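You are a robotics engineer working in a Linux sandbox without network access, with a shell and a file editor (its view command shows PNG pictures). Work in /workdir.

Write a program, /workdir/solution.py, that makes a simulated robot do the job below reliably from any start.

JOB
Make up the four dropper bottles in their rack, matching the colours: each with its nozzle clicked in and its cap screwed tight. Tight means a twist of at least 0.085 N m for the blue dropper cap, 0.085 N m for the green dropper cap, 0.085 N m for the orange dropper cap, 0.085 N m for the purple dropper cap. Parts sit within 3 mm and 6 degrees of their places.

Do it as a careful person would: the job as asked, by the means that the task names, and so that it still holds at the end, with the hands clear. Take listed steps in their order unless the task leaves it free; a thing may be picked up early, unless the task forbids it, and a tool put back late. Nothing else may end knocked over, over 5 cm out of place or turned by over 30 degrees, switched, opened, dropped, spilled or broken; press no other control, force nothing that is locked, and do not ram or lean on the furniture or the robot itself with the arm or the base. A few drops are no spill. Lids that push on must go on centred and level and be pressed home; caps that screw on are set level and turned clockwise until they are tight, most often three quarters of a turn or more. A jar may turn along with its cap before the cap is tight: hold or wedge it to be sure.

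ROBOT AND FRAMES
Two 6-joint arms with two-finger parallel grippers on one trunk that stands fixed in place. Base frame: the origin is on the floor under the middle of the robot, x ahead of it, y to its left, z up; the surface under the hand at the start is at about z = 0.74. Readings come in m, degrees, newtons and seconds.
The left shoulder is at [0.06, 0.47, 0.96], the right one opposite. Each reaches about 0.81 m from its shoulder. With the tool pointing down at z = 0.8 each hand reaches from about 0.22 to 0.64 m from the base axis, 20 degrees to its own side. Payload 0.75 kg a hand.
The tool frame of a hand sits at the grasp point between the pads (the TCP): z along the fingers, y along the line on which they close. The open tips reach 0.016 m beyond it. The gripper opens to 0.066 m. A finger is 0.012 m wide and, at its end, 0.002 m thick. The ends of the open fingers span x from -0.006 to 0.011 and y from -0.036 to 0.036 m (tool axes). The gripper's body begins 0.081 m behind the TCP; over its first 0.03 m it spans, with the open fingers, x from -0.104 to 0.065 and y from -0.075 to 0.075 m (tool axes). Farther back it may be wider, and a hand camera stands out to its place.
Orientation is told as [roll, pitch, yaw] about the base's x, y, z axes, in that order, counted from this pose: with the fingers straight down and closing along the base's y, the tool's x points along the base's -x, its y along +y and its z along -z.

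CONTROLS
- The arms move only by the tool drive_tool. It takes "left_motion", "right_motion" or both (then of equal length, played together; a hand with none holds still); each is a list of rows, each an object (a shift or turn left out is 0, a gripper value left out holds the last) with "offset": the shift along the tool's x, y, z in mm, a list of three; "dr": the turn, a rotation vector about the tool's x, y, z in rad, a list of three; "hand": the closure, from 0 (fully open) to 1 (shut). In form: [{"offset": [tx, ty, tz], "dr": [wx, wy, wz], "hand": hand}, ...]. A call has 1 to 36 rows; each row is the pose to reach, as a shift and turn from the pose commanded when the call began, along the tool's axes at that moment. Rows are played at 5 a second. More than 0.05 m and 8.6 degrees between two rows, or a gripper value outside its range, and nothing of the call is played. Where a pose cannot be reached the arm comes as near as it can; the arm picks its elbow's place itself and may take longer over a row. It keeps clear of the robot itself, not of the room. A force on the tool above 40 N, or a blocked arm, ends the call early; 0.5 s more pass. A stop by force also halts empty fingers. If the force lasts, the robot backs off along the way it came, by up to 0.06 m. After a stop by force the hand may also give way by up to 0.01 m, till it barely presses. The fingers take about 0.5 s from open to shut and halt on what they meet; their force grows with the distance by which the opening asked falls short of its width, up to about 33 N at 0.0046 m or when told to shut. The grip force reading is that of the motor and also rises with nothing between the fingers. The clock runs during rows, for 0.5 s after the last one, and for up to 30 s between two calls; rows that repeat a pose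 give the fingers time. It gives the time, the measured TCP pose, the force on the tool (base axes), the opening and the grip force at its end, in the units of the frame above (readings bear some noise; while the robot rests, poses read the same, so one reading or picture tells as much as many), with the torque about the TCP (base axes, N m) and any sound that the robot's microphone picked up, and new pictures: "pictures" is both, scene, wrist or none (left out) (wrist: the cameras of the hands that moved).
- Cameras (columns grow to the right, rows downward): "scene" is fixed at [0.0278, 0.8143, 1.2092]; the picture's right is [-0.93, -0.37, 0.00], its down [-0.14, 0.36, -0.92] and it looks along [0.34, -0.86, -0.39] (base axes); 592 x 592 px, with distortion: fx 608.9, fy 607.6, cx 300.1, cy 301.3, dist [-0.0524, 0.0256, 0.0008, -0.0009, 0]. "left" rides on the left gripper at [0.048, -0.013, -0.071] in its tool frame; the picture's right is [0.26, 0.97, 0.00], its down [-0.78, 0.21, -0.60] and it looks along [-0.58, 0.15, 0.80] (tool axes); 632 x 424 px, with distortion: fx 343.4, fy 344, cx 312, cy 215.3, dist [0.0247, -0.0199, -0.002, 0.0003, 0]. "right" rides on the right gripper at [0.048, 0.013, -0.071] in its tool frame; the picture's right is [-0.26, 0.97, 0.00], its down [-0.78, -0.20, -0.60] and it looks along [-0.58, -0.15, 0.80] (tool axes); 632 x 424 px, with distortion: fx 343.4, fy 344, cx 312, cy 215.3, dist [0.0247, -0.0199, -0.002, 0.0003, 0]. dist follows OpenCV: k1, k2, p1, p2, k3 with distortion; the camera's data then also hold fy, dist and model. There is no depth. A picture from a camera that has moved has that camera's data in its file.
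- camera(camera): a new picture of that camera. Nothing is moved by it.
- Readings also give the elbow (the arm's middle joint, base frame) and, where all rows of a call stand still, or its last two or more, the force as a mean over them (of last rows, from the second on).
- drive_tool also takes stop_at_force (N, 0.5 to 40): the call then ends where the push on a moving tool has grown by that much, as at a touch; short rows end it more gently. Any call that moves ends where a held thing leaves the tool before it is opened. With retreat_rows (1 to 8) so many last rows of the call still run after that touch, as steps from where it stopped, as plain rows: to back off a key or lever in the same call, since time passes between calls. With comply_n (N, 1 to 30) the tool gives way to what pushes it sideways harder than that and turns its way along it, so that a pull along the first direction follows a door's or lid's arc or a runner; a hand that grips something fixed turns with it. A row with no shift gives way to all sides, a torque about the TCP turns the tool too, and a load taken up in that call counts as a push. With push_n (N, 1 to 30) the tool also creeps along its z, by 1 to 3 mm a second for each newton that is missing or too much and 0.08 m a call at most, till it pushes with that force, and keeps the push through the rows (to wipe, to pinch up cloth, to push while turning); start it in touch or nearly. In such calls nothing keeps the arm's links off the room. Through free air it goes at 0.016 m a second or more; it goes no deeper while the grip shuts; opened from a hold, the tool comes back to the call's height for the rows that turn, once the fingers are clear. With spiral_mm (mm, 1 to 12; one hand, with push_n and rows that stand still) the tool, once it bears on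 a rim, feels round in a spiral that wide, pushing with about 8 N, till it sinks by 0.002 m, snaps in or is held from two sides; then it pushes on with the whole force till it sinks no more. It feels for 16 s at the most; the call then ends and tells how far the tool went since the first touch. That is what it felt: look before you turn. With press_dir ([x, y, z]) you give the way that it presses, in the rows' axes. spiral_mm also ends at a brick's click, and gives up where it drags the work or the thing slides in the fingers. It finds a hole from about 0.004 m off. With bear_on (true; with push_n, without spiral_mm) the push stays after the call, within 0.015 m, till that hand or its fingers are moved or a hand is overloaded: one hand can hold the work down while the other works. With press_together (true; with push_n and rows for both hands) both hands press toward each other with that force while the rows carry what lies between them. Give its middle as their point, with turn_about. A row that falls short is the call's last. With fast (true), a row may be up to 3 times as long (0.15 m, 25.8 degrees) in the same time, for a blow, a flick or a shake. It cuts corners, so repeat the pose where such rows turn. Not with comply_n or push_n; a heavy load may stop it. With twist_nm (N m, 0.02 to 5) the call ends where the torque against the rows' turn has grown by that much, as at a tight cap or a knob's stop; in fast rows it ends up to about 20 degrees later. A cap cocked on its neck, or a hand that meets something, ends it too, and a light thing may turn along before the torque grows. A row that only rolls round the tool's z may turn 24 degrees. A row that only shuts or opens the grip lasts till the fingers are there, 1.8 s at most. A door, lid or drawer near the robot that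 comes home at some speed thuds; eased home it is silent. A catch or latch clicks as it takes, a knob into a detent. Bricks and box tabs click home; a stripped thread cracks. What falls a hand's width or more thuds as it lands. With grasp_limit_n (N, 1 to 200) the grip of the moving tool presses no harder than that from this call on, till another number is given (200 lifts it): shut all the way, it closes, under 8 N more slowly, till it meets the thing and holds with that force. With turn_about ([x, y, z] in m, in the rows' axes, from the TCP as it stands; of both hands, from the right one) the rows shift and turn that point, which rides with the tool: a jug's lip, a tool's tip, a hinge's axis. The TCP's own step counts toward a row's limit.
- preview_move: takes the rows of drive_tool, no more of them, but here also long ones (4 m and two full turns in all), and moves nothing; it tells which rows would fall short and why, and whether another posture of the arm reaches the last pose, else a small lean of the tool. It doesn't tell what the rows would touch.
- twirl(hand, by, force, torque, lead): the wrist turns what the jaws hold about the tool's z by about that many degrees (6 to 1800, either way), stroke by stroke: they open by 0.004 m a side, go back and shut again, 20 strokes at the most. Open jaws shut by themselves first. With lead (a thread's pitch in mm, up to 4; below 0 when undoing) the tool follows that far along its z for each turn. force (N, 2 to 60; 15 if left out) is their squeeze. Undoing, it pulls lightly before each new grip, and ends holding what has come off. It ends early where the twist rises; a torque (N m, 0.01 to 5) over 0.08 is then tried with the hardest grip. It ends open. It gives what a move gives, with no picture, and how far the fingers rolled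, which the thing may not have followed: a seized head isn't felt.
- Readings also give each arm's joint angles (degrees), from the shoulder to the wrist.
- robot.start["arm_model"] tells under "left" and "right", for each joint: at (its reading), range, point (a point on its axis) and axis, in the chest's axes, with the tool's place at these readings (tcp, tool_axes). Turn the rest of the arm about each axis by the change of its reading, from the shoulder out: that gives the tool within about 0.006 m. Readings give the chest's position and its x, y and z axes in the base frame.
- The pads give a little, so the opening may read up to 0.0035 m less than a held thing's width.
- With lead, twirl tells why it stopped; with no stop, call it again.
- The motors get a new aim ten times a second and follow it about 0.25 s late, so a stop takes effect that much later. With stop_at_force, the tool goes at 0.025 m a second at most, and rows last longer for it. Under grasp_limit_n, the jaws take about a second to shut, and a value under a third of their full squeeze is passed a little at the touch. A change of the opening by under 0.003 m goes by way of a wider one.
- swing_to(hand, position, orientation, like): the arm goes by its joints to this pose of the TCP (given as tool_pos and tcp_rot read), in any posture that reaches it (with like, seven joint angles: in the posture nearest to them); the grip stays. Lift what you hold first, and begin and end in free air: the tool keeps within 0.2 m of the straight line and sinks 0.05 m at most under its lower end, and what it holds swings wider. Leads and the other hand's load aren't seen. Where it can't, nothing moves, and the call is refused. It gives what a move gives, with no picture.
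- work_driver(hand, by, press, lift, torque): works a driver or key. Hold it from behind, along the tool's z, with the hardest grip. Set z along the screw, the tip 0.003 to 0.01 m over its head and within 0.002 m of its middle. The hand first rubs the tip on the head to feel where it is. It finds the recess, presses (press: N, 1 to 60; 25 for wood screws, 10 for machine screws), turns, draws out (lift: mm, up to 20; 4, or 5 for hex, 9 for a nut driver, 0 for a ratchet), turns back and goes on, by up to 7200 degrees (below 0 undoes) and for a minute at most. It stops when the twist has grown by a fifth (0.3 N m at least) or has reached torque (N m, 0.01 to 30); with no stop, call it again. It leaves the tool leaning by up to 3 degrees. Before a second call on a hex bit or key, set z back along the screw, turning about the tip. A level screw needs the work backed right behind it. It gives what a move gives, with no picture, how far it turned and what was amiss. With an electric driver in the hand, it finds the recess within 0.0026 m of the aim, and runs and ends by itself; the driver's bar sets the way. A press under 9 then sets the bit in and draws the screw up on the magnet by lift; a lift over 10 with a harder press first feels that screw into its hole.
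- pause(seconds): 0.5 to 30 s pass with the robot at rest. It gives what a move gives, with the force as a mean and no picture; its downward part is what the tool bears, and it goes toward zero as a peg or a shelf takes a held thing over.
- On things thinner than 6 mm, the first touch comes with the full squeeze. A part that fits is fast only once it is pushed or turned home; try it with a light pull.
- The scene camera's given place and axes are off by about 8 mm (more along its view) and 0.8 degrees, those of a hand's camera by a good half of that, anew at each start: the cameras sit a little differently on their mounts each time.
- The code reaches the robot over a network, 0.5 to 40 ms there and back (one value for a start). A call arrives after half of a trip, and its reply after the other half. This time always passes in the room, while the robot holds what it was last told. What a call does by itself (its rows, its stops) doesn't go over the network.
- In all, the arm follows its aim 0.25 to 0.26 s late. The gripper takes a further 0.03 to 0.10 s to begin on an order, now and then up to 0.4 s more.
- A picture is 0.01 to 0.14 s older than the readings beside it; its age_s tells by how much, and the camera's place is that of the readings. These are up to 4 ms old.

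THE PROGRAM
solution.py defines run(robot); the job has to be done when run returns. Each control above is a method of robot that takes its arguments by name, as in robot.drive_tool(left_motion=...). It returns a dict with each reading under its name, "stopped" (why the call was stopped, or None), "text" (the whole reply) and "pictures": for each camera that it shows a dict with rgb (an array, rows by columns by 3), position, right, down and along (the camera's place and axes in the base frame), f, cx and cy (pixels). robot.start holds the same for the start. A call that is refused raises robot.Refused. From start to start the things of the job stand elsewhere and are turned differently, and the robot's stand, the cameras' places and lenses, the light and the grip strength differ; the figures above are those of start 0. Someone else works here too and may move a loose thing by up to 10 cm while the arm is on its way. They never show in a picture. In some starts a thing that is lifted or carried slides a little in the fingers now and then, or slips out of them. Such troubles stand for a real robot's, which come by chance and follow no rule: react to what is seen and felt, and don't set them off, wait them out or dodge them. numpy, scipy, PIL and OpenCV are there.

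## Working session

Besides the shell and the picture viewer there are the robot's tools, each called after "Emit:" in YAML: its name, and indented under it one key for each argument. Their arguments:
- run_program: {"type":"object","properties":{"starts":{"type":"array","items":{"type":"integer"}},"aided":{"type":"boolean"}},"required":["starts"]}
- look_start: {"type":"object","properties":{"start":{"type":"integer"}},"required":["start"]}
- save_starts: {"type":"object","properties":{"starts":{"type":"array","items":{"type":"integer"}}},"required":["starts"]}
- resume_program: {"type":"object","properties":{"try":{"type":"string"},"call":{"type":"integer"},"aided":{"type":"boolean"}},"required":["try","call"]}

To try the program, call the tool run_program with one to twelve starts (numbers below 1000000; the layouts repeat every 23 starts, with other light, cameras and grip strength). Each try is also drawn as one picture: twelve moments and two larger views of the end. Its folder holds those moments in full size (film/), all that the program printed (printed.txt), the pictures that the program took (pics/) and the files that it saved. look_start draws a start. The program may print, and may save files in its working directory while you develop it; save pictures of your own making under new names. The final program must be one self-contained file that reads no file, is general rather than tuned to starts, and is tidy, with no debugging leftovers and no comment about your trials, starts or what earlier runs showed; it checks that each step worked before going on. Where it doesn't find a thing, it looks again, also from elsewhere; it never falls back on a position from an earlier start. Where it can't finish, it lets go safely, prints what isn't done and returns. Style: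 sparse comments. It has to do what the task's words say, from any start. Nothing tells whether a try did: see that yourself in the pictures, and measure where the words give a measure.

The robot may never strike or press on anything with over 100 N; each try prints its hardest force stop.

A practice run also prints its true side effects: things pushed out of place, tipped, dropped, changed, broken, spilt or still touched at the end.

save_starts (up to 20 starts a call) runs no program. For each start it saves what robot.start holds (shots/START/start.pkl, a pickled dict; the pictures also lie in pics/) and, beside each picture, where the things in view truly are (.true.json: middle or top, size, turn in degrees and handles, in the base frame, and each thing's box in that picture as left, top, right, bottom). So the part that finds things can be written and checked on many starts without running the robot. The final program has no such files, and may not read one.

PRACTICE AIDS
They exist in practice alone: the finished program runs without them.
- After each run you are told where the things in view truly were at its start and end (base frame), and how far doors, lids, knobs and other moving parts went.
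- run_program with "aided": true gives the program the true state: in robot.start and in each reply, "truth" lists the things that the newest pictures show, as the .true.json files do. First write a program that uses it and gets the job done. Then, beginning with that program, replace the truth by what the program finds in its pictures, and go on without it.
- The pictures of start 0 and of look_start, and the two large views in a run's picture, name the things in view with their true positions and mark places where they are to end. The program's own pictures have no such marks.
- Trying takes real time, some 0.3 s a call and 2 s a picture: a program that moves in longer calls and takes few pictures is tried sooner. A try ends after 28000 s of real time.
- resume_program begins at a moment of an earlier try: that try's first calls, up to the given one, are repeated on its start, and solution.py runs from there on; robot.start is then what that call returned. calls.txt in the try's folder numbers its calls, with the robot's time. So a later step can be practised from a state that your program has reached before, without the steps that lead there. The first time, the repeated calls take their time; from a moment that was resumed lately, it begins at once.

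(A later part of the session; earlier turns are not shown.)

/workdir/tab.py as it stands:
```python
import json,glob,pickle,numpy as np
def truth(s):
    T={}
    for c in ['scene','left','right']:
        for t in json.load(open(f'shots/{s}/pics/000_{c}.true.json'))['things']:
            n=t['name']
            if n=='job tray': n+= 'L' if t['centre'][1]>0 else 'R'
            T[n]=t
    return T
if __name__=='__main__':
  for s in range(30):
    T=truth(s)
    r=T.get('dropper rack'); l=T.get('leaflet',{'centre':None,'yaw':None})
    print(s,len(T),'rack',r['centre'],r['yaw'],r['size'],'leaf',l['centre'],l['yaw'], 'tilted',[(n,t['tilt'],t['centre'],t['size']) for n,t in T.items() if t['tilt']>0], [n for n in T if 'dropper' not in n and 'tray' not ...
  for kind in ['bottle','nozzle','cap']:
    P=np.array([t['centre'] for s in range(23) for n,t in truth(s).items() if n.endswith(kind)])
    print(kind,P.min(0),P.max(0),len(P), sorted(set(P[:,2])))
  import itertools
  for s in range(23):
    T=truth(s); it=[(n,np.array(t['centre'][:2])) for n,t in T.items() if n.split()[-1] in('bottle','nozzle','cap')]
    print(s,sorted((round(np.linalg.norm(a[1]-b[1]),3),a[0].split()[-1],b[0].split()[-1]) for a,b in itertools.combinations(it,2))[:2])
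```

```bash
cd /workdir; cat > plotl.py <<'E'
import cv2,numpy as np
from tab import truth
col={'blue':(255,80,0),'green':(0,150,0),'orange':(0,130,255),'purple':(180,0,140)}
tiles=[]
S=300
def P(x,y): return (int((0.7-y)*S),int((0.85-x)*S))
for s in range(23):
    T=truth(s+23) if s+23<30 else {}
    T.update(truth(s))
    im=np.full((int(.85*S),int(1.3*S),3),255,np.uint8)
    for n,t in T.items():
        c=t['centre']
        if n.split()[0] in col:
            k=n.split()[-1]
            r={'bottle':6,'cap':4,'nozzle':2}[k]
            cv2.circle(im,P(*c[:2]),r,col[n.split()[0]],-1 if k!='bottle' else 2)
            if t['tilt']: cv2.circle(im,P(*c[:2]),9,(0,0,255),1)
        else:
            a=np.radians(t['yaw']);u=np.array([np.cos(a),np.sin(a)]);v=np.array([-u[1],u[0]])
            pts=[P(*(np.array(c[:2])+i*u*t['size'][0]/2+j*v*t['size'][1]/2)) for i,j in[(1,1),(1,-1),(-1,-1),(-1,1)]]
            cv2.polylines(im,[np.array(pts)],True,(0,0,0),1)
    for y in(.47,-.47):
        cv2.circle(im,P(.06,y),5,(0,0,0),-1)
        cv2.circle(im,P(.06,y),int(.62*S),(200,200,200),1)
    cv2.putText(im,str(s),(5,20),0,.7,(0,0,0),2)
    cv2.rectangle(im,(0,0),im.shape[1::-1],(0,0,0),1)
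    tiles.append(im)
tiles.append(tiles[0]*0)
cv2.imwrite('v/lay.png',np.vstack([np.hstack(tiles[i*4:i*4+4]) for i in range(6)]))
E
python3 plotl.py
python3 -c "
import pickle
for s in range(30):
    d=pickle.load(open(f'shots/{s}/start.pkl','rb'))
    print(s,d['left_tool_pos'],d['right_tool_pos'],d['chest position'],d['pictures']['scene']['position'],d['pictures']['left']['f'],d['pictures']['right']['f'],d['pictures']['left']['rgb'].shape, d['arm_model']['left']['point'][1])
"
```

```text
0 [0.2759, 0.0851, 1.0759] [0.4295, -0.2983, 1.0123] [0.0, -0.0, 0.96] [0.0278 0.8143 1.2092] 343.4 343.4 (424, 632, 3) [0.06, 0.47, 0.0]
1 [0.2767, 0.0836, 1.0644] [0.2619, -0.1213, 1.0786] [0.0001, 0.0, 0.9601] [-0.2422  0.9624  2.2421] 343.4 343.4 (424, 632, 3) [0.06, 0.47, 0.0]
2 [0.2765, 0.0824, 1.0575] [0.3968, -0.2076, 1.0092] [-0.0, -0.0002, 0.9599] [ 0.2582 -0.9327  1.1281] 343.4 343.4 (424, 632, 3) [0.06, 0.47, 0.0]
3 [0.3121, 0.1653, 1.0802] [0.3708, -0.1906, 1.0035] [0.0001, -0.0, 0.9601] [-0.0799  0.1142  2.0851] 343.4 343.4 (424, 632, 3) [0.06, 0.47, 0.0]
4 [0.325, 0.1371, 1.0341] [0.2754, -0.085, 1.0782] [0.0, -0.0, 0.9601] [0.1893 0.7676 1.5044] 343.4 343.4 (424, 632, 3) [0.06, 0.47, 0.0]
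5 [0.3208, 0.1483, 1.0651] [0.3163, -0.1562, 1.0697] [-0.0001, -0.0, 0.9601] [0.1424 0.7029 1.4435] 343.4 343.4 (424, 632, 3) [0.06, 0.47, 0.0]
6 [0.3512, -0.0144, 0.9547] [0.3211, -0.3618, 1.0668] [-0.0, 0.0, 0.9599] [ 0.0318 -0.9477  1.0564] 343.4 343.4 (424, 632, 3) [0.06, 0.47, 0.0]
7 [0.3798, 0.1718, 0.9812] [0.3704, -0.192, 1.0189] [-0.0, -0.0001, 0.9599] [ 0.0834 -0.0118  1.6948] 343.4 343.4 (424, 632, 3) [0.06, 0.47, 0.0]
8 [0.3555, 0.2194, 1.0546] [0.2651, -0.1134, 1.0704] [-0.0001, -0.0001, 0.96] [ 0.0137 -0.8159  1.8985] 343.4 343.4 (424, 632, 3) [0.06, 0.47, 0.0]
9 [0.3617, 0.2086, 0.9823] [0.3386, -0.0964, 1.005] [0.0002, -0.0001, 0.9599] [0.085  0.7309 1.3802] 343.4 343.4 (424, 632, 3) [0.06, 0.47, 0.0]
10 [0.3177, 0.1551, 1.0236] [0.3287, -0.1282, 1.0497] [-0.0001, -0.0, 0.96] [ 0.0628 -0.7214  1.86  ] 343.4 343.4 (424, 632, 3) [0.06, 0.47, 0.0]
11 [0.3647, 0.203, 1.0459] [0.2831, -0.0548, 1.0588] [-0.0, -0.0, 0.9599] [-0.044   0.1926  2.0228] 343.4 343.4 (424, 632, 3) [0.06, 0.47, 0.0]
12 [0.3843, 0.2404, 1.0304] [0.2782, -0.0759, 1.0807] [0.0001, 0.0001, 0.9598] [ 0.1113 -0.6948  1.1297] 343.4 343.4 (424, 632, 3) [0.06, 0.47, 0.0]
13 [0.3115, 0.1676, 1.0633] [0.3337, -0.1127, 0.9827] [-0.0, -0.0, 0.9599] [0.2447 0.9692 1.482 ] 343.4 343.4 (424, 632, 3) [0.06, 0.47, 0.0]
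14 [0.3109, 0.1688, 1.0466] [0.325, -0.137, 1.0395] [-0.0001, 0.0, 0.96] [-0.0694  0.8092  1.9921] 343.4 343.4 (424, 632, 3) [0.06, 0.47, 0.0]
15 [0.3444, 0.0734, 1.038] [0.3378, -0.2841, 0.9808] [0.0001, -0.0001, 0.9599] [0.1427 0.8344 1.1742] 343.4 343.4 (424, 632, 3) [0.06, 0.47, 0.0]
16 [0.3298, 0.126, 1.038] [0.3135, -0.1623, 1.0541] [0.0, 0.0, 0.96] [0.0081 0.7691 1.3723] 343.4 343.4 (424, 632, 3) [0.06, 0.47, 0.0]
17 [0.3365, 0.1043, 0.9826] [0.3757, -0.1796, 0.9822] [-0.0001, 0.0001, 0.9598] [-0.0095  0.7489  1.8162] 343.4 343.4 (424, 632, 3) [0.06, 0.47, 0.0]
18 [0.2728, 0.0948, 1.0619] [0.4009, -0.2347, 1.025] [-0.0, -0.0, 0.9601] [ 0.0444 -0.7224  1.2875] 343.4 343.4 (424, 632, 3) [0.06, 0.47, 0.0]
19 [0.3438, 0.0784, 1.0186] [0.4141, -0.3251, 1.0404] [0.0003, -0.0, 0.96] [-0.2277 -0.5657  1.4519] 343.4 343.4 (424, 632, 3) [0.06, 0.47, 0.0]
20 [0.2669, 0.1116, 1.0766] [0.3188, -0.1515, 1.0285] [-0.0002, 0.0001, 0.9602] [0.1376 1.1034 1.4984] 343.4 343.4 (424, 632, 3) [0.06, 0.47, 0.0]
21 [0.3434, 0.0805, 0.9879] [0.304, -0.1805, 1.0755] [-0.0001, 0.0001, 0.9599] [ 0.2262 -0.5988  1.5927] 343.4 343.4 (424, 632, 3) [0.06, 0.47, 0.0]
22 [0.3582, 0.214, 1.0166] [0.2726, -0.0945, 1.0721] [-0.0001, -0.0, 0.9601] [0.0909 0.8323 1.4831] 343.4 343.4 (424, 632, 3) [0.06, 0.47, 0.0]
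23 [0.3352, 0.1083, 0.9798] [0.3163, -0.1563, 1.0615] [0.0001, 0.0, 0.9599] [ 0.0305 -0.8775  1.1084] 343.4 343.4 (424, 632, 3) [0.06, 0.47, 0.0]
24 [0.3439, 0.0767, 0.9889] [0.3601, -0.2101, 0.999] [-0.0002, 0.0001, 0.9599] [0.0886 0.8417 1.4094] 343.4 343.4 (424, 632, 3) [0.06, 0.47, 0.0]
25 [0.3282, 0.1294, 0.9915] [0.3221, -0.1426, 1.0016] [-0.0001, -0.0001, 0.9599] [ 0.1418 -0.7755  1.4381] 343.4 343.4 (424, 632, 3) [0.06, 0.47, 0.0]
26 [0.3288, 0.1281, 1.0406] [0.3168, -0.1558, 1.0258] [-0.0001, -0.0001, 0.96] [0.1174 0.716  1.4469] 343.4 343.4 (424, 632, 3) [0.06, 0.47, 0.0]
27 [0.3812, 0.1684, 0.9861] [0.33, -0.1244, 1.0329] [0.0002, -0.0, 0.96] [ 0.0366 -0.4735  1.9399] 343.4 343.4 (424, 632, 3) [0.06, 0.47, 0.0]
28 [0.329, 0.1278, 0.9822] [0.3575, -0.2156, 1.0339] [0.0, 0.0, 0.9598] [ 0.2145 -0.841   1.3921] 343.4 343.4 (424, 632, 3) [0.06, 0.47, 0.0]
29 [0.2846, -0.0371, 0.9552] [0.3217, -0.3667, 1.0518] [0.0001, -0.0002, 0.9601] [-0.139  -1.1649  1.4119] 343.4 343.4 (424, 632, 3) [0.06, 0.47, 0.0]
```

View /workdir/v/lay.png

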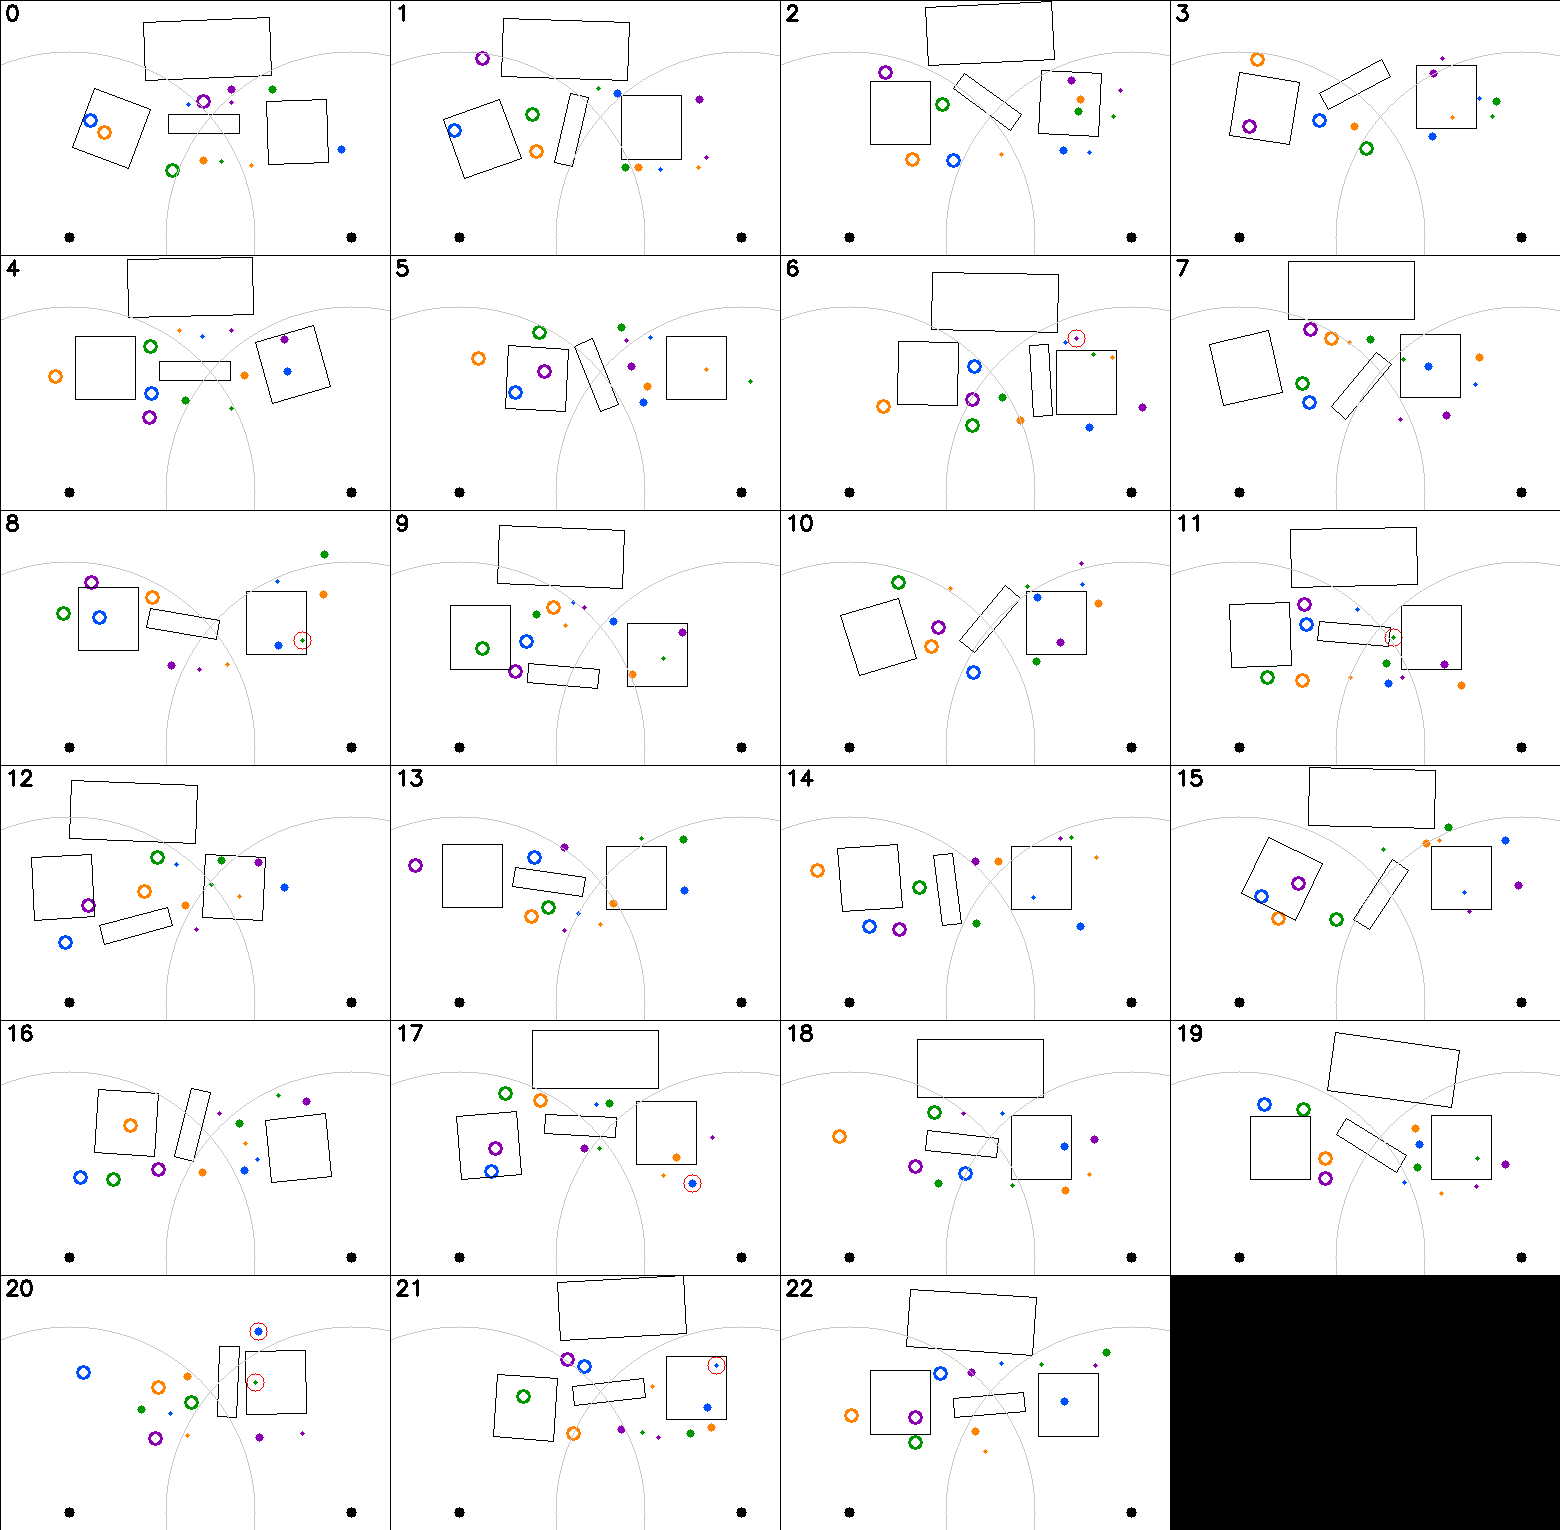

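```bash
mkdir -p /workdir/dev && cd /workdir && cat > dev/base0.py <<'E'
import numpy as np, cv2, pickle, time
from scipy.spatial.transform import Rotation as Rot
R0 = np.diag([-1., 1., -1.])
def rpy2R(r): return Rot.from_euler('xyz', r, degrees=True).as_matrix() @ R0
def R2rpy(R): return Rot.from_matrix(R @ R0).as_euler('xyz', degrees=True)
def ori(yaw, pitch=0, roll=0): return rpy2R([roll, pitch, yaw])
np.set_printoptions(precision=4, suppress=True, linewidth=160)
LOG=[]
class Arm:
    def __init__(s, robot, name):
        s.robot, s.n = robot, name
        s.upd(robot.start)
        s.cp, s.cR = s.p.copy(), s.R.copy()
    def upd(s, r):
        s.r = r
        s.p = np.array(r[s.n+'_tool_pos']); s.R = rpy2R(r[s.n+'_tcp_rot'])
        s.q = np.array(r[s.n+'_joint angles']); s.F=np.array(r[s.n+'_contact_force']); s.T=np.array(r[s.n+'_wrist_torque']); s.w=r[s.n+'_grip_width']
    def go(s, p=None, R=None, hand=None, step=0.03, hold=0, tag='', **kw):
        p = s.cp if p is None else np.array(p,float); R = s.cR if R is None else R
        d = s.cR.T @ (p - s.cp); w = Rot.from_matrix(s.cR.T @ R).as_rotvec()
        n = int(max(1, np.ceil(np.linalg.norm(d)/step), np.ceil(np.degrees(np.linalg.norm(w))/7)))
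        rows=[]
        for i in list(range(1,n+1))+[n]*hold:
            row={'offset':(d*1000*i/n).tolist(),'dr':(w*i/n).tolist()}
            if hand is not None: row['hand']=hand
            rows.append(row)
        r = s.robot.drive_tool(**{s.n+'_motion':rows}, **kw)
        s.cp, s.cR = p, R
        s.upd(r); s.note(tag)
        return r
    def note(s,tag=''):
        r=s.r
        LOG.append(dict(tag=tag,arm=s.n,cp=s.cp.copy(),cR=s.cR.copy(),r=r))
        print(f"{tag} t={r['clock']:.1f} {s.n} p={s.p} err_mm={np.round((s.p-s.cp)*1000,1)} erot={np.round(np.degrees(Rot.from_matrix(s.R@s.cR.T).as_rotvec()),1)} F={s.F} T={s.T} w={s.w} ff={r[s.n+'_finger_force']} stop={r['stopped']}")
def dump():
    pickle.dump(LOG, open('log.pkl','wb'))
def things(r):
    return {t['name']:t for t in (r.get('truth') or [])}
E
cat > dev/e1.py <<'E'
def run(robot):
    print(robot.start.keys()); print(type(robot.start['truth']), str(robot.start['truth'])[:600])
    print([m for m in dir(robot) if not m.startswith('_')])
    L=Arm(robot,'left'); Rr=Arm(robot,'right')
    try:
        r=L.go([0.40,0.10,0.90],ori(-45),pictures='wrist',tag='a'); print(r['text']); print(r.keys())
        r=L.go([0.437,0.10,0.80],ori(-45),pictures='wrist',tag='b')
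        r=L.go([0.437,0.10,0.80],ori(-45),hand=1,pictures='wrist',tag='c')
        r=L.go([0.40,0.10,0.90],ori(-45),hand=0,tag='d')
        r=L.go([0.281,0.125,0.88],ori(-60),pictures='wrist',tag='e')
        r=L.go([0.281,0.125,0.82],ori(-60),pictures='wrist',tag='f')
        for k in range(6):
            L.go(L.cp+[0.002,0,0],tag='x')
        for k in range(6):
            L.go(L.cp-[0.002,0,0],tag='-x')
        for k in range(6):
            L.go(L.cp+[0,0,0.002],tag='z')
        r=L.go([0.281,0.125,0.95],ori(-60),tag='g')
        r=L.go([0.35,0.35,0.95],ori(0),pictures='wrist',tag='h')
        r=Rr.go([0.299,-0.139,0.88],ori(55),pictures='wrist',tag='i')
        r=Rr.go([0.299,-0.139,0.79],ori(55),pictures='both',tag='j')
        r=Rr.go([0.299,-0.139,0.88],ori(55),tag='k')
        r=Rr.go([0.352,-0.438,0.88],ori(0),pictures='wrist',tag='l')
        r=Rr.go([0.352,-0.438,0.80],ori(0),pictures='wrist',tag='m')
        r=Rr.go([0.352,-0.438,0.9],ori(0),tag='n')
        r=robot.preview_move(right_motion=[{'offset':[-400,0,0]}]); print(r)
        r=robot.camera(camera='right'); print(r.keys(), r['text'])
    finally:
        dump()
E
cat dev/base0.py dev/e1.py > solution.py
```

```text
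(no output)
```

Emit:
run_program:
  starts: [0]
  aided: true

```text
start 0: the program ran to its end; ended at 36 s after 34 calls; force stops 0; side effects: none; picture: runs/004_start0/film.png
truly, at the start (base frame, m): dropper rack middle [0.437, 0.019, 0.751], turned -90.0 degrees; blue dropper bottle middle [0.449, 0.397, 0.778], turned -154.0 degrees; green dropper bottle middle [0.281, 0.125, 0.774], turned 116.0 degrees; orange dropper bottle middle [0.408, 0.351, 0.778], turned -125.0 degrees; purple dropper bottle middle [0.513, 0.022, 0.774], turned -50.0 degrees; blue dropper nozzle middle [0.501, 0.07, 0.752], turned -162.0 degrees; blue dropper cap middle [0.352, -0.438, 0.758], turned -111.0 degrees; green dropper nozzle middle [0.313, -0.037, 0.752], turned -161.0 degrees; green dropper cap middle [0.551, -0.207, 0.758], turned -13.0 degrees; orange dropper nozzle middle [0.299, -0.139, 0.752], turned 22.0 degrees; orange dropper cap middle [0.316, 0.023, 0.758], turned -99.0 degrees; purple dropper nozzle middle [0.508, -0.071, 0.752], turned 35.0 degrees; purple dropper cap middle [0.551, -0.073, 0.758], turned -86.0 degrees; job tray middle [0.409, -0.291, 0.748], turned -88.0 degrees; leaflet middle [0.687, 0.007, 0.873], turned -88.0 degrees; job tray middle [0.422, 0.329, 0.746], turned -111.0 degrees
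truly, at the end (base frame, m): dropper rack middle [0.437, 0.019, 0.751], turned -90.0 degrees; blue dropper bottle middle [0.449, 0.397, 0.778], turned -154.0 degrees; green dropper bottle middle [0.281, 0.125, 0.774], turned 116.0 degrees; orange dropper bottle middle [0.408, 0.351, 0.778], turned -125.0 degrees; purple dropper bottle middle [0.513, 0.022, 0.774], turned -50.0 degrees; blue dropper nozzle middle [0.501, 0.07, 0.752], turned -162.0 degrees; blue dropper cap middle [0.352, -0.438, 0.758], turned -111.0 degrees; green dropper nozzle middle [0.313, -0.037, 0.752], turned -161.0 degrees; green dropper cap middle [0.551, -0.207, 0.758], turned -13.0 degrees; orange dropper nozzle middle [0.371, -0.142, 0.752], turned 23.0 degrees; orange dropper cap middle [0.316, 0.023, 0.758], turned -99.0 degrees; purple dropper nozzle middle [0.508, -0.071, 0.752], turned 35.0 degrees; purple dropper cap middle [0.551, -0.073, 0.758], turned -86.0 degrees; job tray middle [0.422, 0.329, 0.746], turned -111.0 degrees; job tray middle [0.409, -0.291, 0.748], turned -88.0 degrees; face cloth middle [0.558, -0.758, 0.759], its own corners [[0.604, -0.859, 0.743], [0.611, -0.722, 0.746], [0.521, -0.63, 0.743], [0.481, -0.81, 0.744]], 32% lying open
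, 0.762]}, {'name': 'blue dropper bottle', 'centre': [0.449, 0.397, 0.778], 'size': [0.03, 0.03, 0.068], 'yaw': -154.0, 'tilt': 0, 'foot_top_z': [0.744, 0.812]}, {'name': 'green dropper bottle', 'centre': [0.281, 0.125, 0.774], 'size': [0.03, 0.03, 0.068], 'yaw': 116.0, 'tilt': 0, 'foot_top_z': [0.74, 0.808]}, {'name': 'orange dropper bottle', 'centre': [0.408, 0.351, 0.778], 'size': [0.03, 0.03, 0.068], 'yaw': -125.0, 'tilt': 0, 'foot_top_z': [0.744, 0.812]}, {'name': 'purple dropper bottle', 'centre': [0.513, 0.022, 0.774], 'size': [0.03, 0.03, 0.068], 'yaw': -50.0, 'tilt': 0, 'foot_top_z': [0.74, 0.808]}, {'name': 'blue dropper nozzle', 'centre': [0.501, 0.07, 0.752], 'size': [0.014, 0.014, 0.024], 'yaw': -162.0, 'tilt': 0, 'foot_top_z': [0.74, 0.764]}, {'name': 'blue dropper cap', 'centre': [0.352, -0.438, 0.758], 'size': [0.022, 0.022, 0.036], 'yaw': -111.0, 'tilt': 0, 'foot_top_z': [0.74, 0.776]}, {'name': 'green dropper nozzle', 'centre': [0.313, -0.037, 0.752], 'size': [0.014, 0.014, 0.024], 'yaw': -161.0, 'tilt': 0, 'foot_top_z': [0.74, 0.764]}, {'name': 'green dropper cap', 'centre': [0.551, -0.207, 0.758], 'size': [0.022, 0.022, 0.036], 'yaw': -13.0, 'tilt': 0, 'foot_top_z': [0.74, 0.776]}, {'name': 'orange dropper nozzle', 'centre': [0.371, -0.142, 0.752], 'size': [0.014, 0.014, 0.024], 'yaw': 23.0, 'tilt': 0, 'foot_top_z': [0.74, 0.764]}, {'name': 'orange dropper cap', 'centre': [0.316, 0.023, 0.758], 'size': [0.022, 0.022, 0.036], 'yaw': -99.0, 'tilt': 0, 'foot_top_z': [0.74, 0.776]}, {'name': 'purple dropper nozzle', 'centre': [0.508, -0.071, 0.752], 'size': [0.014, 0.014, 0.024], 'yaw': 35.0, 'tilt': 0, 'foot_top_z': [0.74, 0.764]}, {'name': 'purple dropper cap', 'centre': [0.551, -0.073, 0.758], 'size': [0.022, 0.022, 0.036], 'yaw': -86.0, 'tilt': 0, 'foot_top_z':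 [0.74, 0.776]}, {'name': 'job tray', 'centre': [0.422, 0.329, 0.746], 'size': [0.2, 0.21, 0.012], 'yaw': -111.0, 'tilt': 0, 'foot_top_z': [0.74, 0.752]}, {'name': 'job tray', 'centre': [0.409, -0.291, 0.748], 'size': [0.2, 0.21, 0.016], 'yaw': -88.0, 'tilt': 0, 'foot_top_z': [0.74, 0.756]}, {'name': 'face cloth', 'centre': [0.558, -0.758, 0.759], 'corners': [[0.472, -0.733, 0.744], [0.604, -0.859, 0.743], [0.645, -0.829, 0.761], [0.521, -0.63, 0.743]], 'top_z': 0.788, 'own_corners': [[0.604, -0.859, 0.743], [0.611, -0.722, 0.746], [0.521, -0.63, 0.743], [0.481, -0.81, 0.744]], 'lies_open': 0.32}], 'pictures': {}}
dict_keys(['stopped', 'text', 'taken', 'truth', 'pictures']) taken
```

```bash
cd /workdir/runs/004_start0; ls . pics; cut -c1-420 printed.txt; head -c 600 calls.txt
```

```text
.:
calls.txt
film
film.png
log.pkl
pics
printed.txt
solution.py

pics:
000_left.json
000_left.png
000_right.json
000_right.png
000_scene.json
000_scene.png
001_left.json
001_left.png
002_left.json
002_left.png
003_left.json
003_left.png
006_left.json
006_left.png
007_left.json
007_left.png
030_left.json
030_left.png
031_right.json
031_right.png
033_right.json
033_right.png
033_scene.json
033_scene.png
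035_right.json
035_right.png
036_right.json
036_right.png
040_right.json
040_right.png
dict_keys(['stopped', 'text', 'clock', 'left_tool_pos', 'left_tcp_rot', 'left_contact_force', 'left_wrist_torque', 'left_grip_width', 'left_finger_force', 'left_joint angles', 'left_elbow', 'right_tool_pos', 'right_tcp_rot', 'right_contact_force', 'right_wrist_torque', 'right_grip_width', 'right_finger_force', 'right_joint angles', 'right_elbow', 'chest position', 'chest axes', 'truth', 'pictures', 'arm_model'])
<class 'list'> [{'name': 'dropper rack', 'centre': [0.437, 0.019, 0.751], 'size': [0.236, 0.064, 0.022], 'yaw': -90.0, 'tilt': 0, 'foot_top_z': [0.74, 0.762]}, {'name': 'blue dropper bottle', 'centre': [0.449, 0.397, 0.778], 'size': [0.03, 0.03, 0.068], 'yaw': -154.0, 'tilt': 0, 'foot_top_z': [0.744, 0.812]}, {'name': 'green dropper bottle', 'centre': [0.281, 0.125, 0.774], 'size': [0.03, 0.03, 0.068], 'yaw': 116.0, 
['Refused', 'start']
a t=2.3 left p=[0.3986 0.0997 0.9014] err_mm=[-1.4 -0.3  1.4] erot=[-0.   0.3  0.1] F=[-7.   7.5  0.3] T=[0.19 0.13 0.  ] w=0.0658 ff=0.1 stop=None
clock: 2.3
left_tool_pos: [0.3986, 0.0997, 0.9014]
left_tcp_rot: [-0.2, 0.2, -44.9]
left_contact_force: [-7.0, 7.5, 0.3]
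left_wrist_torque: [0.19, 0.13, 0.0]
left_grip_width: 0.0658
left_finger_force: 0.1
left_joint angles: [47.5, 32.9, 0.0, 72.2, 0.2, 75.1, 2.5]
left_elbow: [0.2041, 0.3143, 1.1802]
right_tool_pos: [0.4295, -0.2983, 1.0123]
right_tcp_rot: [-0.3, 0.8, 0.2]
right_contact_force: [-1.0, -0.3, -1.2]
right_wrist_torque: [0.07, -0.07, -0.02]
right_grip_width: 0.0663
right_finger_force: 0.1
right_joint angles: [24.9, 10.3, 0.0, 85.9, 0.1, 84.7, 24.7]
right_elbow: [0.1629, -0.4213, 1.2422]
left joints allow a turn about the tool's z of: [170.0, -170.0]
chest position: [0.0, -0.0, 0.96]
chest axes: [[1.0, 0.0, 0.0], [0.0, 1.0, 0.0], [0.0, 0.0, 1.0]]
dict_keys(['stopped', 'text', 'clock', 'left_tool_pos', 'left_tcp_rot', 'left_contact_force', 'left_wrist_torque', 'left_grip_width', 'left_finger_force', 'left_joint angles', 'left_elbow', 'right_tool_pos', 'right_tcp_rot', 'right_contact_force', 'right_wrist_torque', 'right_grip_width', 'right_finger_force', 'right_joint angles', 'right_elbow', "left joints allow a turn about the tool's z of", 'chest position', 'ch
b t=3.6 left p=[0.4331 0.0991 0.8027] err_mm=[-3.9 -0.9  2.7] erot=[ 0.   0.3 -0.1] F=[-9.8  9.2  2.7] T=[0.17 0.11 0.01] w=0.0658 ff=0.0 stop=None
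c t=4.8 left p=[0.4346 0.0978 0.8026] err_mm=[-2.4 -2.2  2.6] erot=[-0.1  0.1 -0.1] F=[-5.1  5.6  1.3] T=[-0.05  0.07 -0.01] w=0.0 ff=22.3 stop=None
d t=6.1 left p=[0.4001 0.0987 0.8898] err_mm=[  0.1  -1.3 -10.2] erot=[ 0.4  0.6 -0.2] F=[ 10.3 -11.2  -3. ] T=[-0.11 -0.25 -0.03] w=0.0659 ff=0.0 stop=None
e t=7.6 left p=[0.2815 0.1239 0.8747] err_mm=[ 0.5 -1.1 -5.3] erot=[0.5 0.7 0.1] F=[  6.2 -10.3  -3. ] T=[0.12 0.18 0.03] w=0.0659 ff=0.1 stop=None
f t=8.8 left p=[0.2835 0.1205 0.8256] err_mm=[ 2.5 -4.5  5.6] erot=[-0.7 -0.2  0.1] F=[ 0.1 -1.1  2.8] T=[0.11 0.17 0.07] w=0.0659 ff=0.2 stop=None
x t=9.5 left p=[0.2838 0.1207 0.8252] err_mm=[ 0.8 -4.3  5.2] erot=[-0.7 -0.2 -0. ] F=[ 0.1 -0.8  3.4] T=[0.1  0.14 0.07] w=0.0659 ff=0.1 stop=None
x t=10.3 left p=[0.2845 0.1219 0.8238] err_mm=[-0.5 -3.1  3.8] erot=[-0.5 -0.1 -0. ] F=[-1.5  2.6  2.8] T=[-0.04  0.08  0.04] w=0.0659 ff=0.1 stop=None
x t=11.0 left p=[0.2865 0.123  0.8236] err_mm=[-0.5 -2.   3.6] erot=[-0.5 -0.1  0.1] F=[-4.1  4.9  2.2] T=[-0.22 -0.1   0.04] w=0.0659 ff=0.1 stop=None
x t=11.7 left p=[0.2872 0.1239 0.8225] err_mm=[-1.8 -1.1  2.5] erot=[-0.4  0.1  0.1] F=[-4.8  8.3  1.7] T=[-0.2  -0.11  0.03] w=0.0659 ff=0.1 stop=None
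x t=12.5 left p=[0.2887 0.124  0.823 ] err_mm=[-2.3 -1.   3. ] erot=[-0.4  0.   0.1] F=[-6.1  8.3  1. ] T=[-0.24 -0.14  0.01] w=0.0659 ff=0.1 stop=None
x t=13.2 left p=[0.2914 0.1241 0.823 ] err_mm=[-1.6 -0.9  3. ] erot=[-0.4  0.   0.1] F=[-5.5  7.5  2. ] T=[-0.21 -0.1   0.06] w=0.0659 ff=0.0 stop=None
-x t=13.9 left p=[0.2914 0.1241 0.823 ] err_mm=[ 0.4 -0.9  3. ] erot=[-0.4  0.   0.1] F=[-1.9  2.7  1.1] T=[-0.06 -0.02  0.07] w=0.0659 ff=0.0 stop=None
-x t=14.7 left p=[0.2912 0.1236 0.823 ] err_mm=[ 2.2 -1.4  3. ] erot=[-0.4  0.  -0. ] F=[ 0.9 -1.9  2.5] T=[0.2  0.16 0.01] w=0.0659 ff=0.0 stop=None
-x t=15.4 left p=[0.2887 0.1226 0.8222] err_mm=[ 1.7 -2.4  2.2] erot=[-0.4  0.  -0. ] F=[ 2.  -4.4  1.7] T=[ 0.19  0.16 -0.02] w=0.0659 ff=0.0 stop=None
-x t=16.1 left p=[0.2868 0.1229 0.8214] err_mm=[ 1.8 -2.1  1.4] erot=[-0.3  0.2 -0. ] F=[ 3.1 -3.9  1.2] T=[0.17 0.19 0.02] w=0.0659 ff=0.1 stop=None
-x t=16.9 left p=[0.2842 0.124  0.82  ] err_mm=[ 1.2 -1.   0. ] erot=[-0.1  0.3 -0.1] F=[ 4.7 -5.9 -1.8] T=[0.16 0.16 0.06] w=0.0659 ff=0.0 stop=None
-x t=17.6 left p=[0.2815 0.1242 0.8185] err_mm=[ 0.5 -0.8 -1.5] erot=[ 0.1  0.4 -0.1] F=[ 4.6 -7.3 -2.1] T=[0.13 0.13 0.04] w=0.0659 ff=0.0 stop=None
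z t=18.4 left p=[0.2813 0.1245 0.8185] err_mm=[ 0.3 -0.5 -3.5] erot=[ 0.2  0.5 -0.1] F=[ 2.4 -3.1 -3.9] T=[-0.21 -0.1   0.  ] w=0.0659 ff=0.0 stop=None
z t=19.1 left p=[0.2806 0.1255 0.8187] err_mm=[-0.4  0.5 -5.3] erot=[ 0.5  0.6 -0.1] F=[ 4.  -6.3 -5.7] T=[-0.2  -0.09  0.03] w=0.0659 ff=0.0 stop=None
z t=19.8 left p=[0.2806 0.1253 0.8196] err_mm=[-0.4  0.3 -6.4] erot=[ 0.5  0.6 -0.1] F=[ 4.1 -5.4 -5.7] T=[-0.22 -0.12  0.02] w=0.0659 ff=0.1 stop=None
z t=20.6 left p=[0.2798 0.126  0.8207] err_mm=[-1.2  1.  -7.3] erot=[ 0.7  0.8 -0.1] F=[ 1.8 -4.1 -6.5] T=[-0.22 -0.12  0.  ] w=0.0659 ff=0.0 stop=None
z t=21.3 left p=[0.2794 0.1267 0.8227] err_mm=[-1.6  1.7 -7.3] erot=[ 0.7  0.8 -0.1] F=[ 2.9 -3.3 -6.3] T=[-0.23 -0.08  0.03] w=0.0659 ff=0.2 stop=None
z t=22.0 left p=[0.279  0.1269 0.8233] err_mm=[-2.   1.9 -8.7] erot=[ 0.9  0.9 -0.1] F=[ 0.7 -1.3 -7.3] T=[-0.27 -0.08  0.05] w=0.0659 ff=0.1 stop=None
g t=23.4 left p=[0.2805 0.1258 0.9421] err_mm=[-0.5  0.8 -7.9] erot=[ 0.8  0.8 -0.1] F=[ 1.2 -0.8 -7. ] T=[-0.17 -0.04  0.01] w=0.0659 ff=0.0 stop=None
h t=25.7 left p=[0.3509 0.3486 0.9474] err_mm=[ 0.9 -1.4 -2.6] erot=[-0.4  0.7 -0.4] F=[10.2 -4.3 -0.8] T=[ 0.1   0.04 -0.06] w=0.0659 ff=0.0 stop=None
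i t=28.1 right p=[ 0.3011 -0.1395  0.8837] err_mm=[ 2.1 -0.5  3.7] erot=[-0.1 -0.4 -0.4] F=[1.2 1.3 4.4] T=[-0.17  0.21 -0.07] w=0.0663 ff=0.1 stop=None
j t=29.2 right p=[ 0.303  -0.1359  0.7946] err_mm=[4.  3.1 4.6] erot=[ 0.  -0.5 -0.2] F=[1.  1.9 3.3] T=[-0.12  0.16 -0.05] w=0.0663 ff=0.0 stop=None
k t=30.4 right p=[ 0.2988 -0.1436  0.8709] err_mm=[-0.2 -4.6 -9.1] erot=[-1.2  0.1  0. ] F=[ 0.9 -0.1 -5.6] T=[ 0.14 -0.13  0.  ] w=0.0663 ff=0.2 stop=None
l t=33.1 right p=[ 0.3526 -0.4352  0.8792] err_mm=[ 0.6  2.8 -0.8] erot=[0.2 0.3 0.3] F=[ 2.3 -0.3 -4.2] T=[-0.02 -0.23  0.08] w=0.0663 ff=0.0 stop=None
m t=34.2 right p=[ 0.3565 -0.436   0.8055] err_mm=[4.5 2.  5.5] erot=[ 0.3 -0.4  0.1] F=[1.5 0.3 4.3] T=[-0.07  0.16  0.04] w=0.0663 ff=0.1 stop=None
n t=35.6 right p=[ 0.3502 -0.4371  0.8954] err_mm=[-1.8  0.9 -4.6] erot=[0.2 0.9 0.1] F=[ 0.9  0.5 -6.6] T=[-0.01 -0.18 -0.01] w=0.0663 ff=0.1 stop=None
{'stopped': None, 'text': 'right hand would fall short: row 1 (row 1: the arm is stretched; short by 0.106 m and 0.0 degrees; no clear posture reaches the last pose from here)', 'right hand would fall short': 'row 1 (row 1: the arm is stretched; short by 0.106 m and 0.0 degrees; no clear posture reaches the last pose from here)', 'truth': [{'name': 'dropper rack', 'centre': [0.437, 0.019, 0.751], 'size': [0.236, 0.06
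dict_keys(['stopped', 'text', 'taken', 'truth', 'pictures']) taken
1 2.3 s drive_tool
2 3.6 s drive_tool
3 4.8 s drive_tool
4 6.1 s drive_tool
5 7.6 s drive_tool
6 8.8 s drive_tool
7 9.5 s drive_tool
8 10.3 s drive_tool
9 11.0 s drive_tool
10 11.7 s drive_tool
11 12.5 s drive_tool
12 13.2 s drive_tool
13 13.9 s drive_tool
14 14.7 s drive_tool
15 15.4 s drive_tool
16 16.1 s drive_tool
17 16.9 s drive_tool
18 17.6 s drive_tool
19 18.4 s drive_tool
20 19.1 s drive_tool
21 19.8 s drive_tool
22 20.6 s drive_tool
23 21.3 s drive_tool
24 22.0 s drive_tool
25 23.4 s drive_tool
26 25.7 s drive_tool
27 28.1 s drive_tool
28 29.2 s drive_tool
29 30.4 s drive_tool
30 33.1
```

```bash
cd /workdir; cat > mont.py <<'E'
import sys,cv2,numpy as np
def mont(files,out,cols=2,sc=1.0):
    ims=[cv2.imread(f) if isinstance(f,str) else f for f in files]
    h=max(i.shape[0] for i in ims); w=max(i.shape[1] for i in ims)
    ims=[cv2.copyMakeBorder(i,0,h-i.shape[0],0,w-i.shape[1],cv2.BORDER_CONSTANT) for i in ims]
    for i,f in zip(ims,files):
        if isinstance(f,str): cv2.putText(i,f.split('/')[-1][:-4],(3,14),0,.5,(0,255,255),1)
    while len(ims)%cols: ims.append(ims[0]*0)
    m=np.vstack([np.hstack(ims[i:i+cols]) for i in range(0,len(ims),cols)])
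    if sc!=1: m=cv2.resize(m,None,fx=sc,fy=sc,interpolation=cv2.INTER_AREA if sc<1 else cv2.INTER_CUBIC)
    cv2.imwrite(out,m)
if __name__=='__main__':
    mont(sys.argv[4:],sys.argv[1],int(sys.argv[2]),float(sys.argv[3]))
E
P=runs/004_start0/pics; python3 mont.py v/m.png 2 1 $P/001_left.png $P/002_left.png $P/003_left.png $P/007_left.png $P/031_right.png $P/036_right.png
```

```text
(no output)
```

View /workdir/v/m.png

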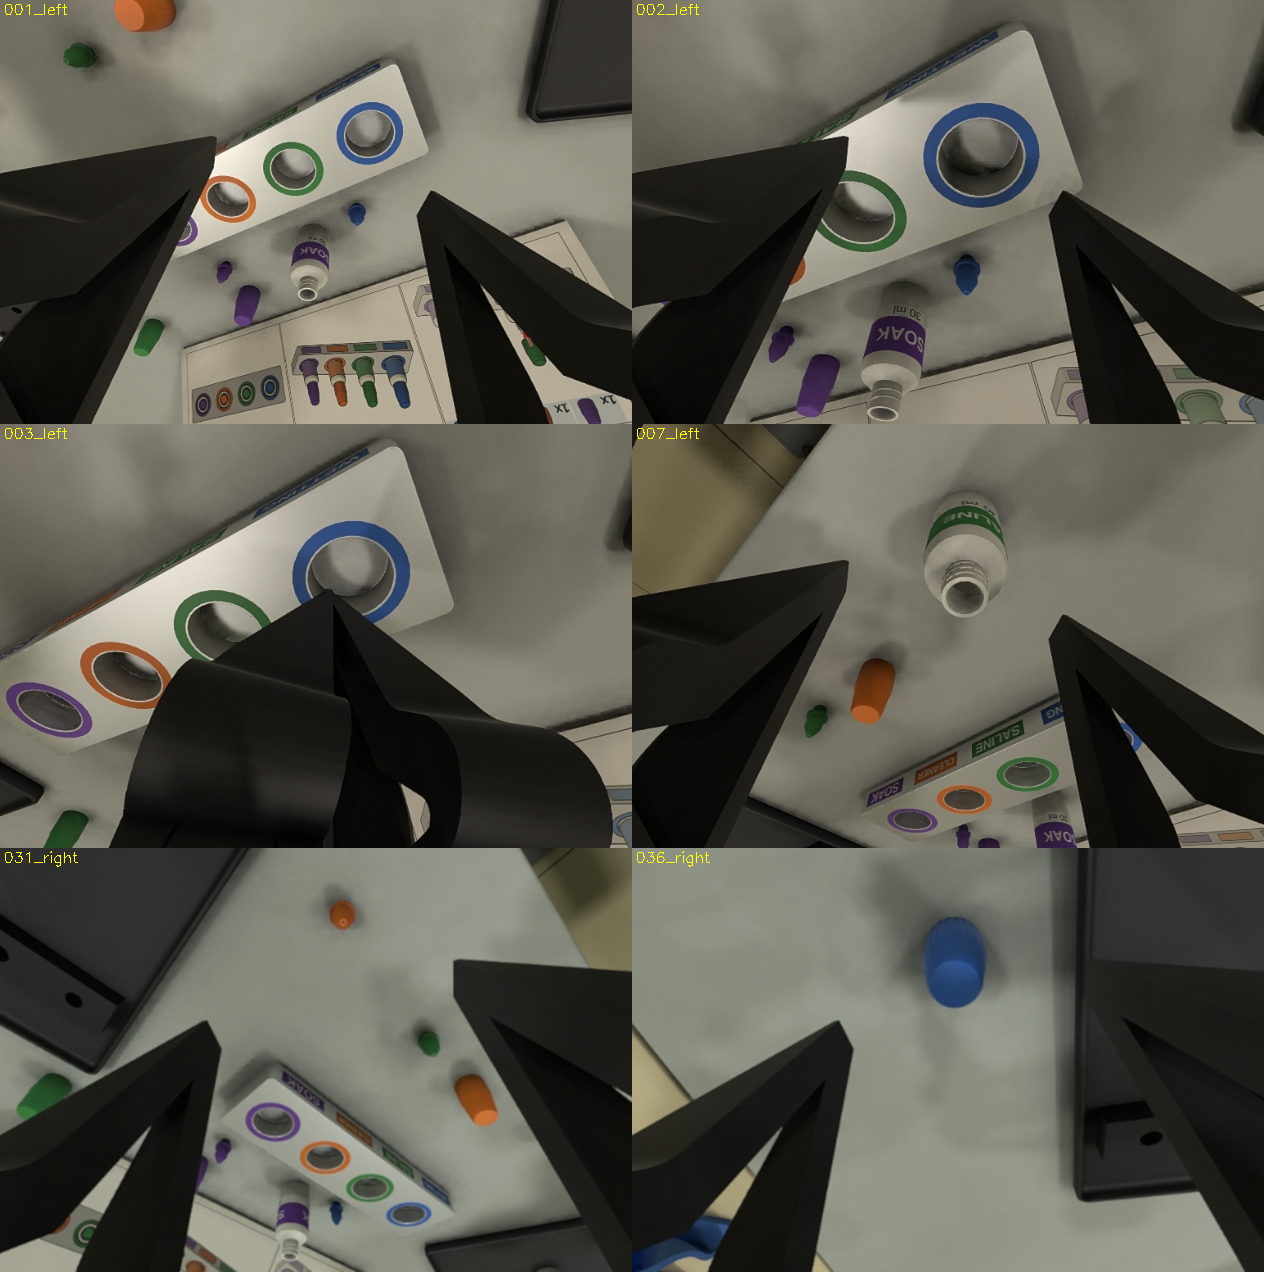

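```bash
cd /workdir; python3 -c "
import cv2,numpy as np
from mont import mont
P='runs/004_start0/pics/'
def crop(f,x,y,r,sc):
    im=cv2.imread(P+f+'.png'); im=cv2.copyMakeBorder(im,200,200,200,200,0)[y+200-r:y+200+r,x+200-r:x+200+r]
    return cv2.resize(im,(420,420),interpolation=cv2.INTER_CUBIC)
mont([crop('002_left',348,155,70,3),crop('002_left',335,275,30,3),crop('002_left',262,355,75,3),crop('002_left',170,370,50,3),crop('007_left',333,130,70,3),crop('036_right',322,115,60,3)],'v/m.png',3)
"
```

```text
(no output)
```

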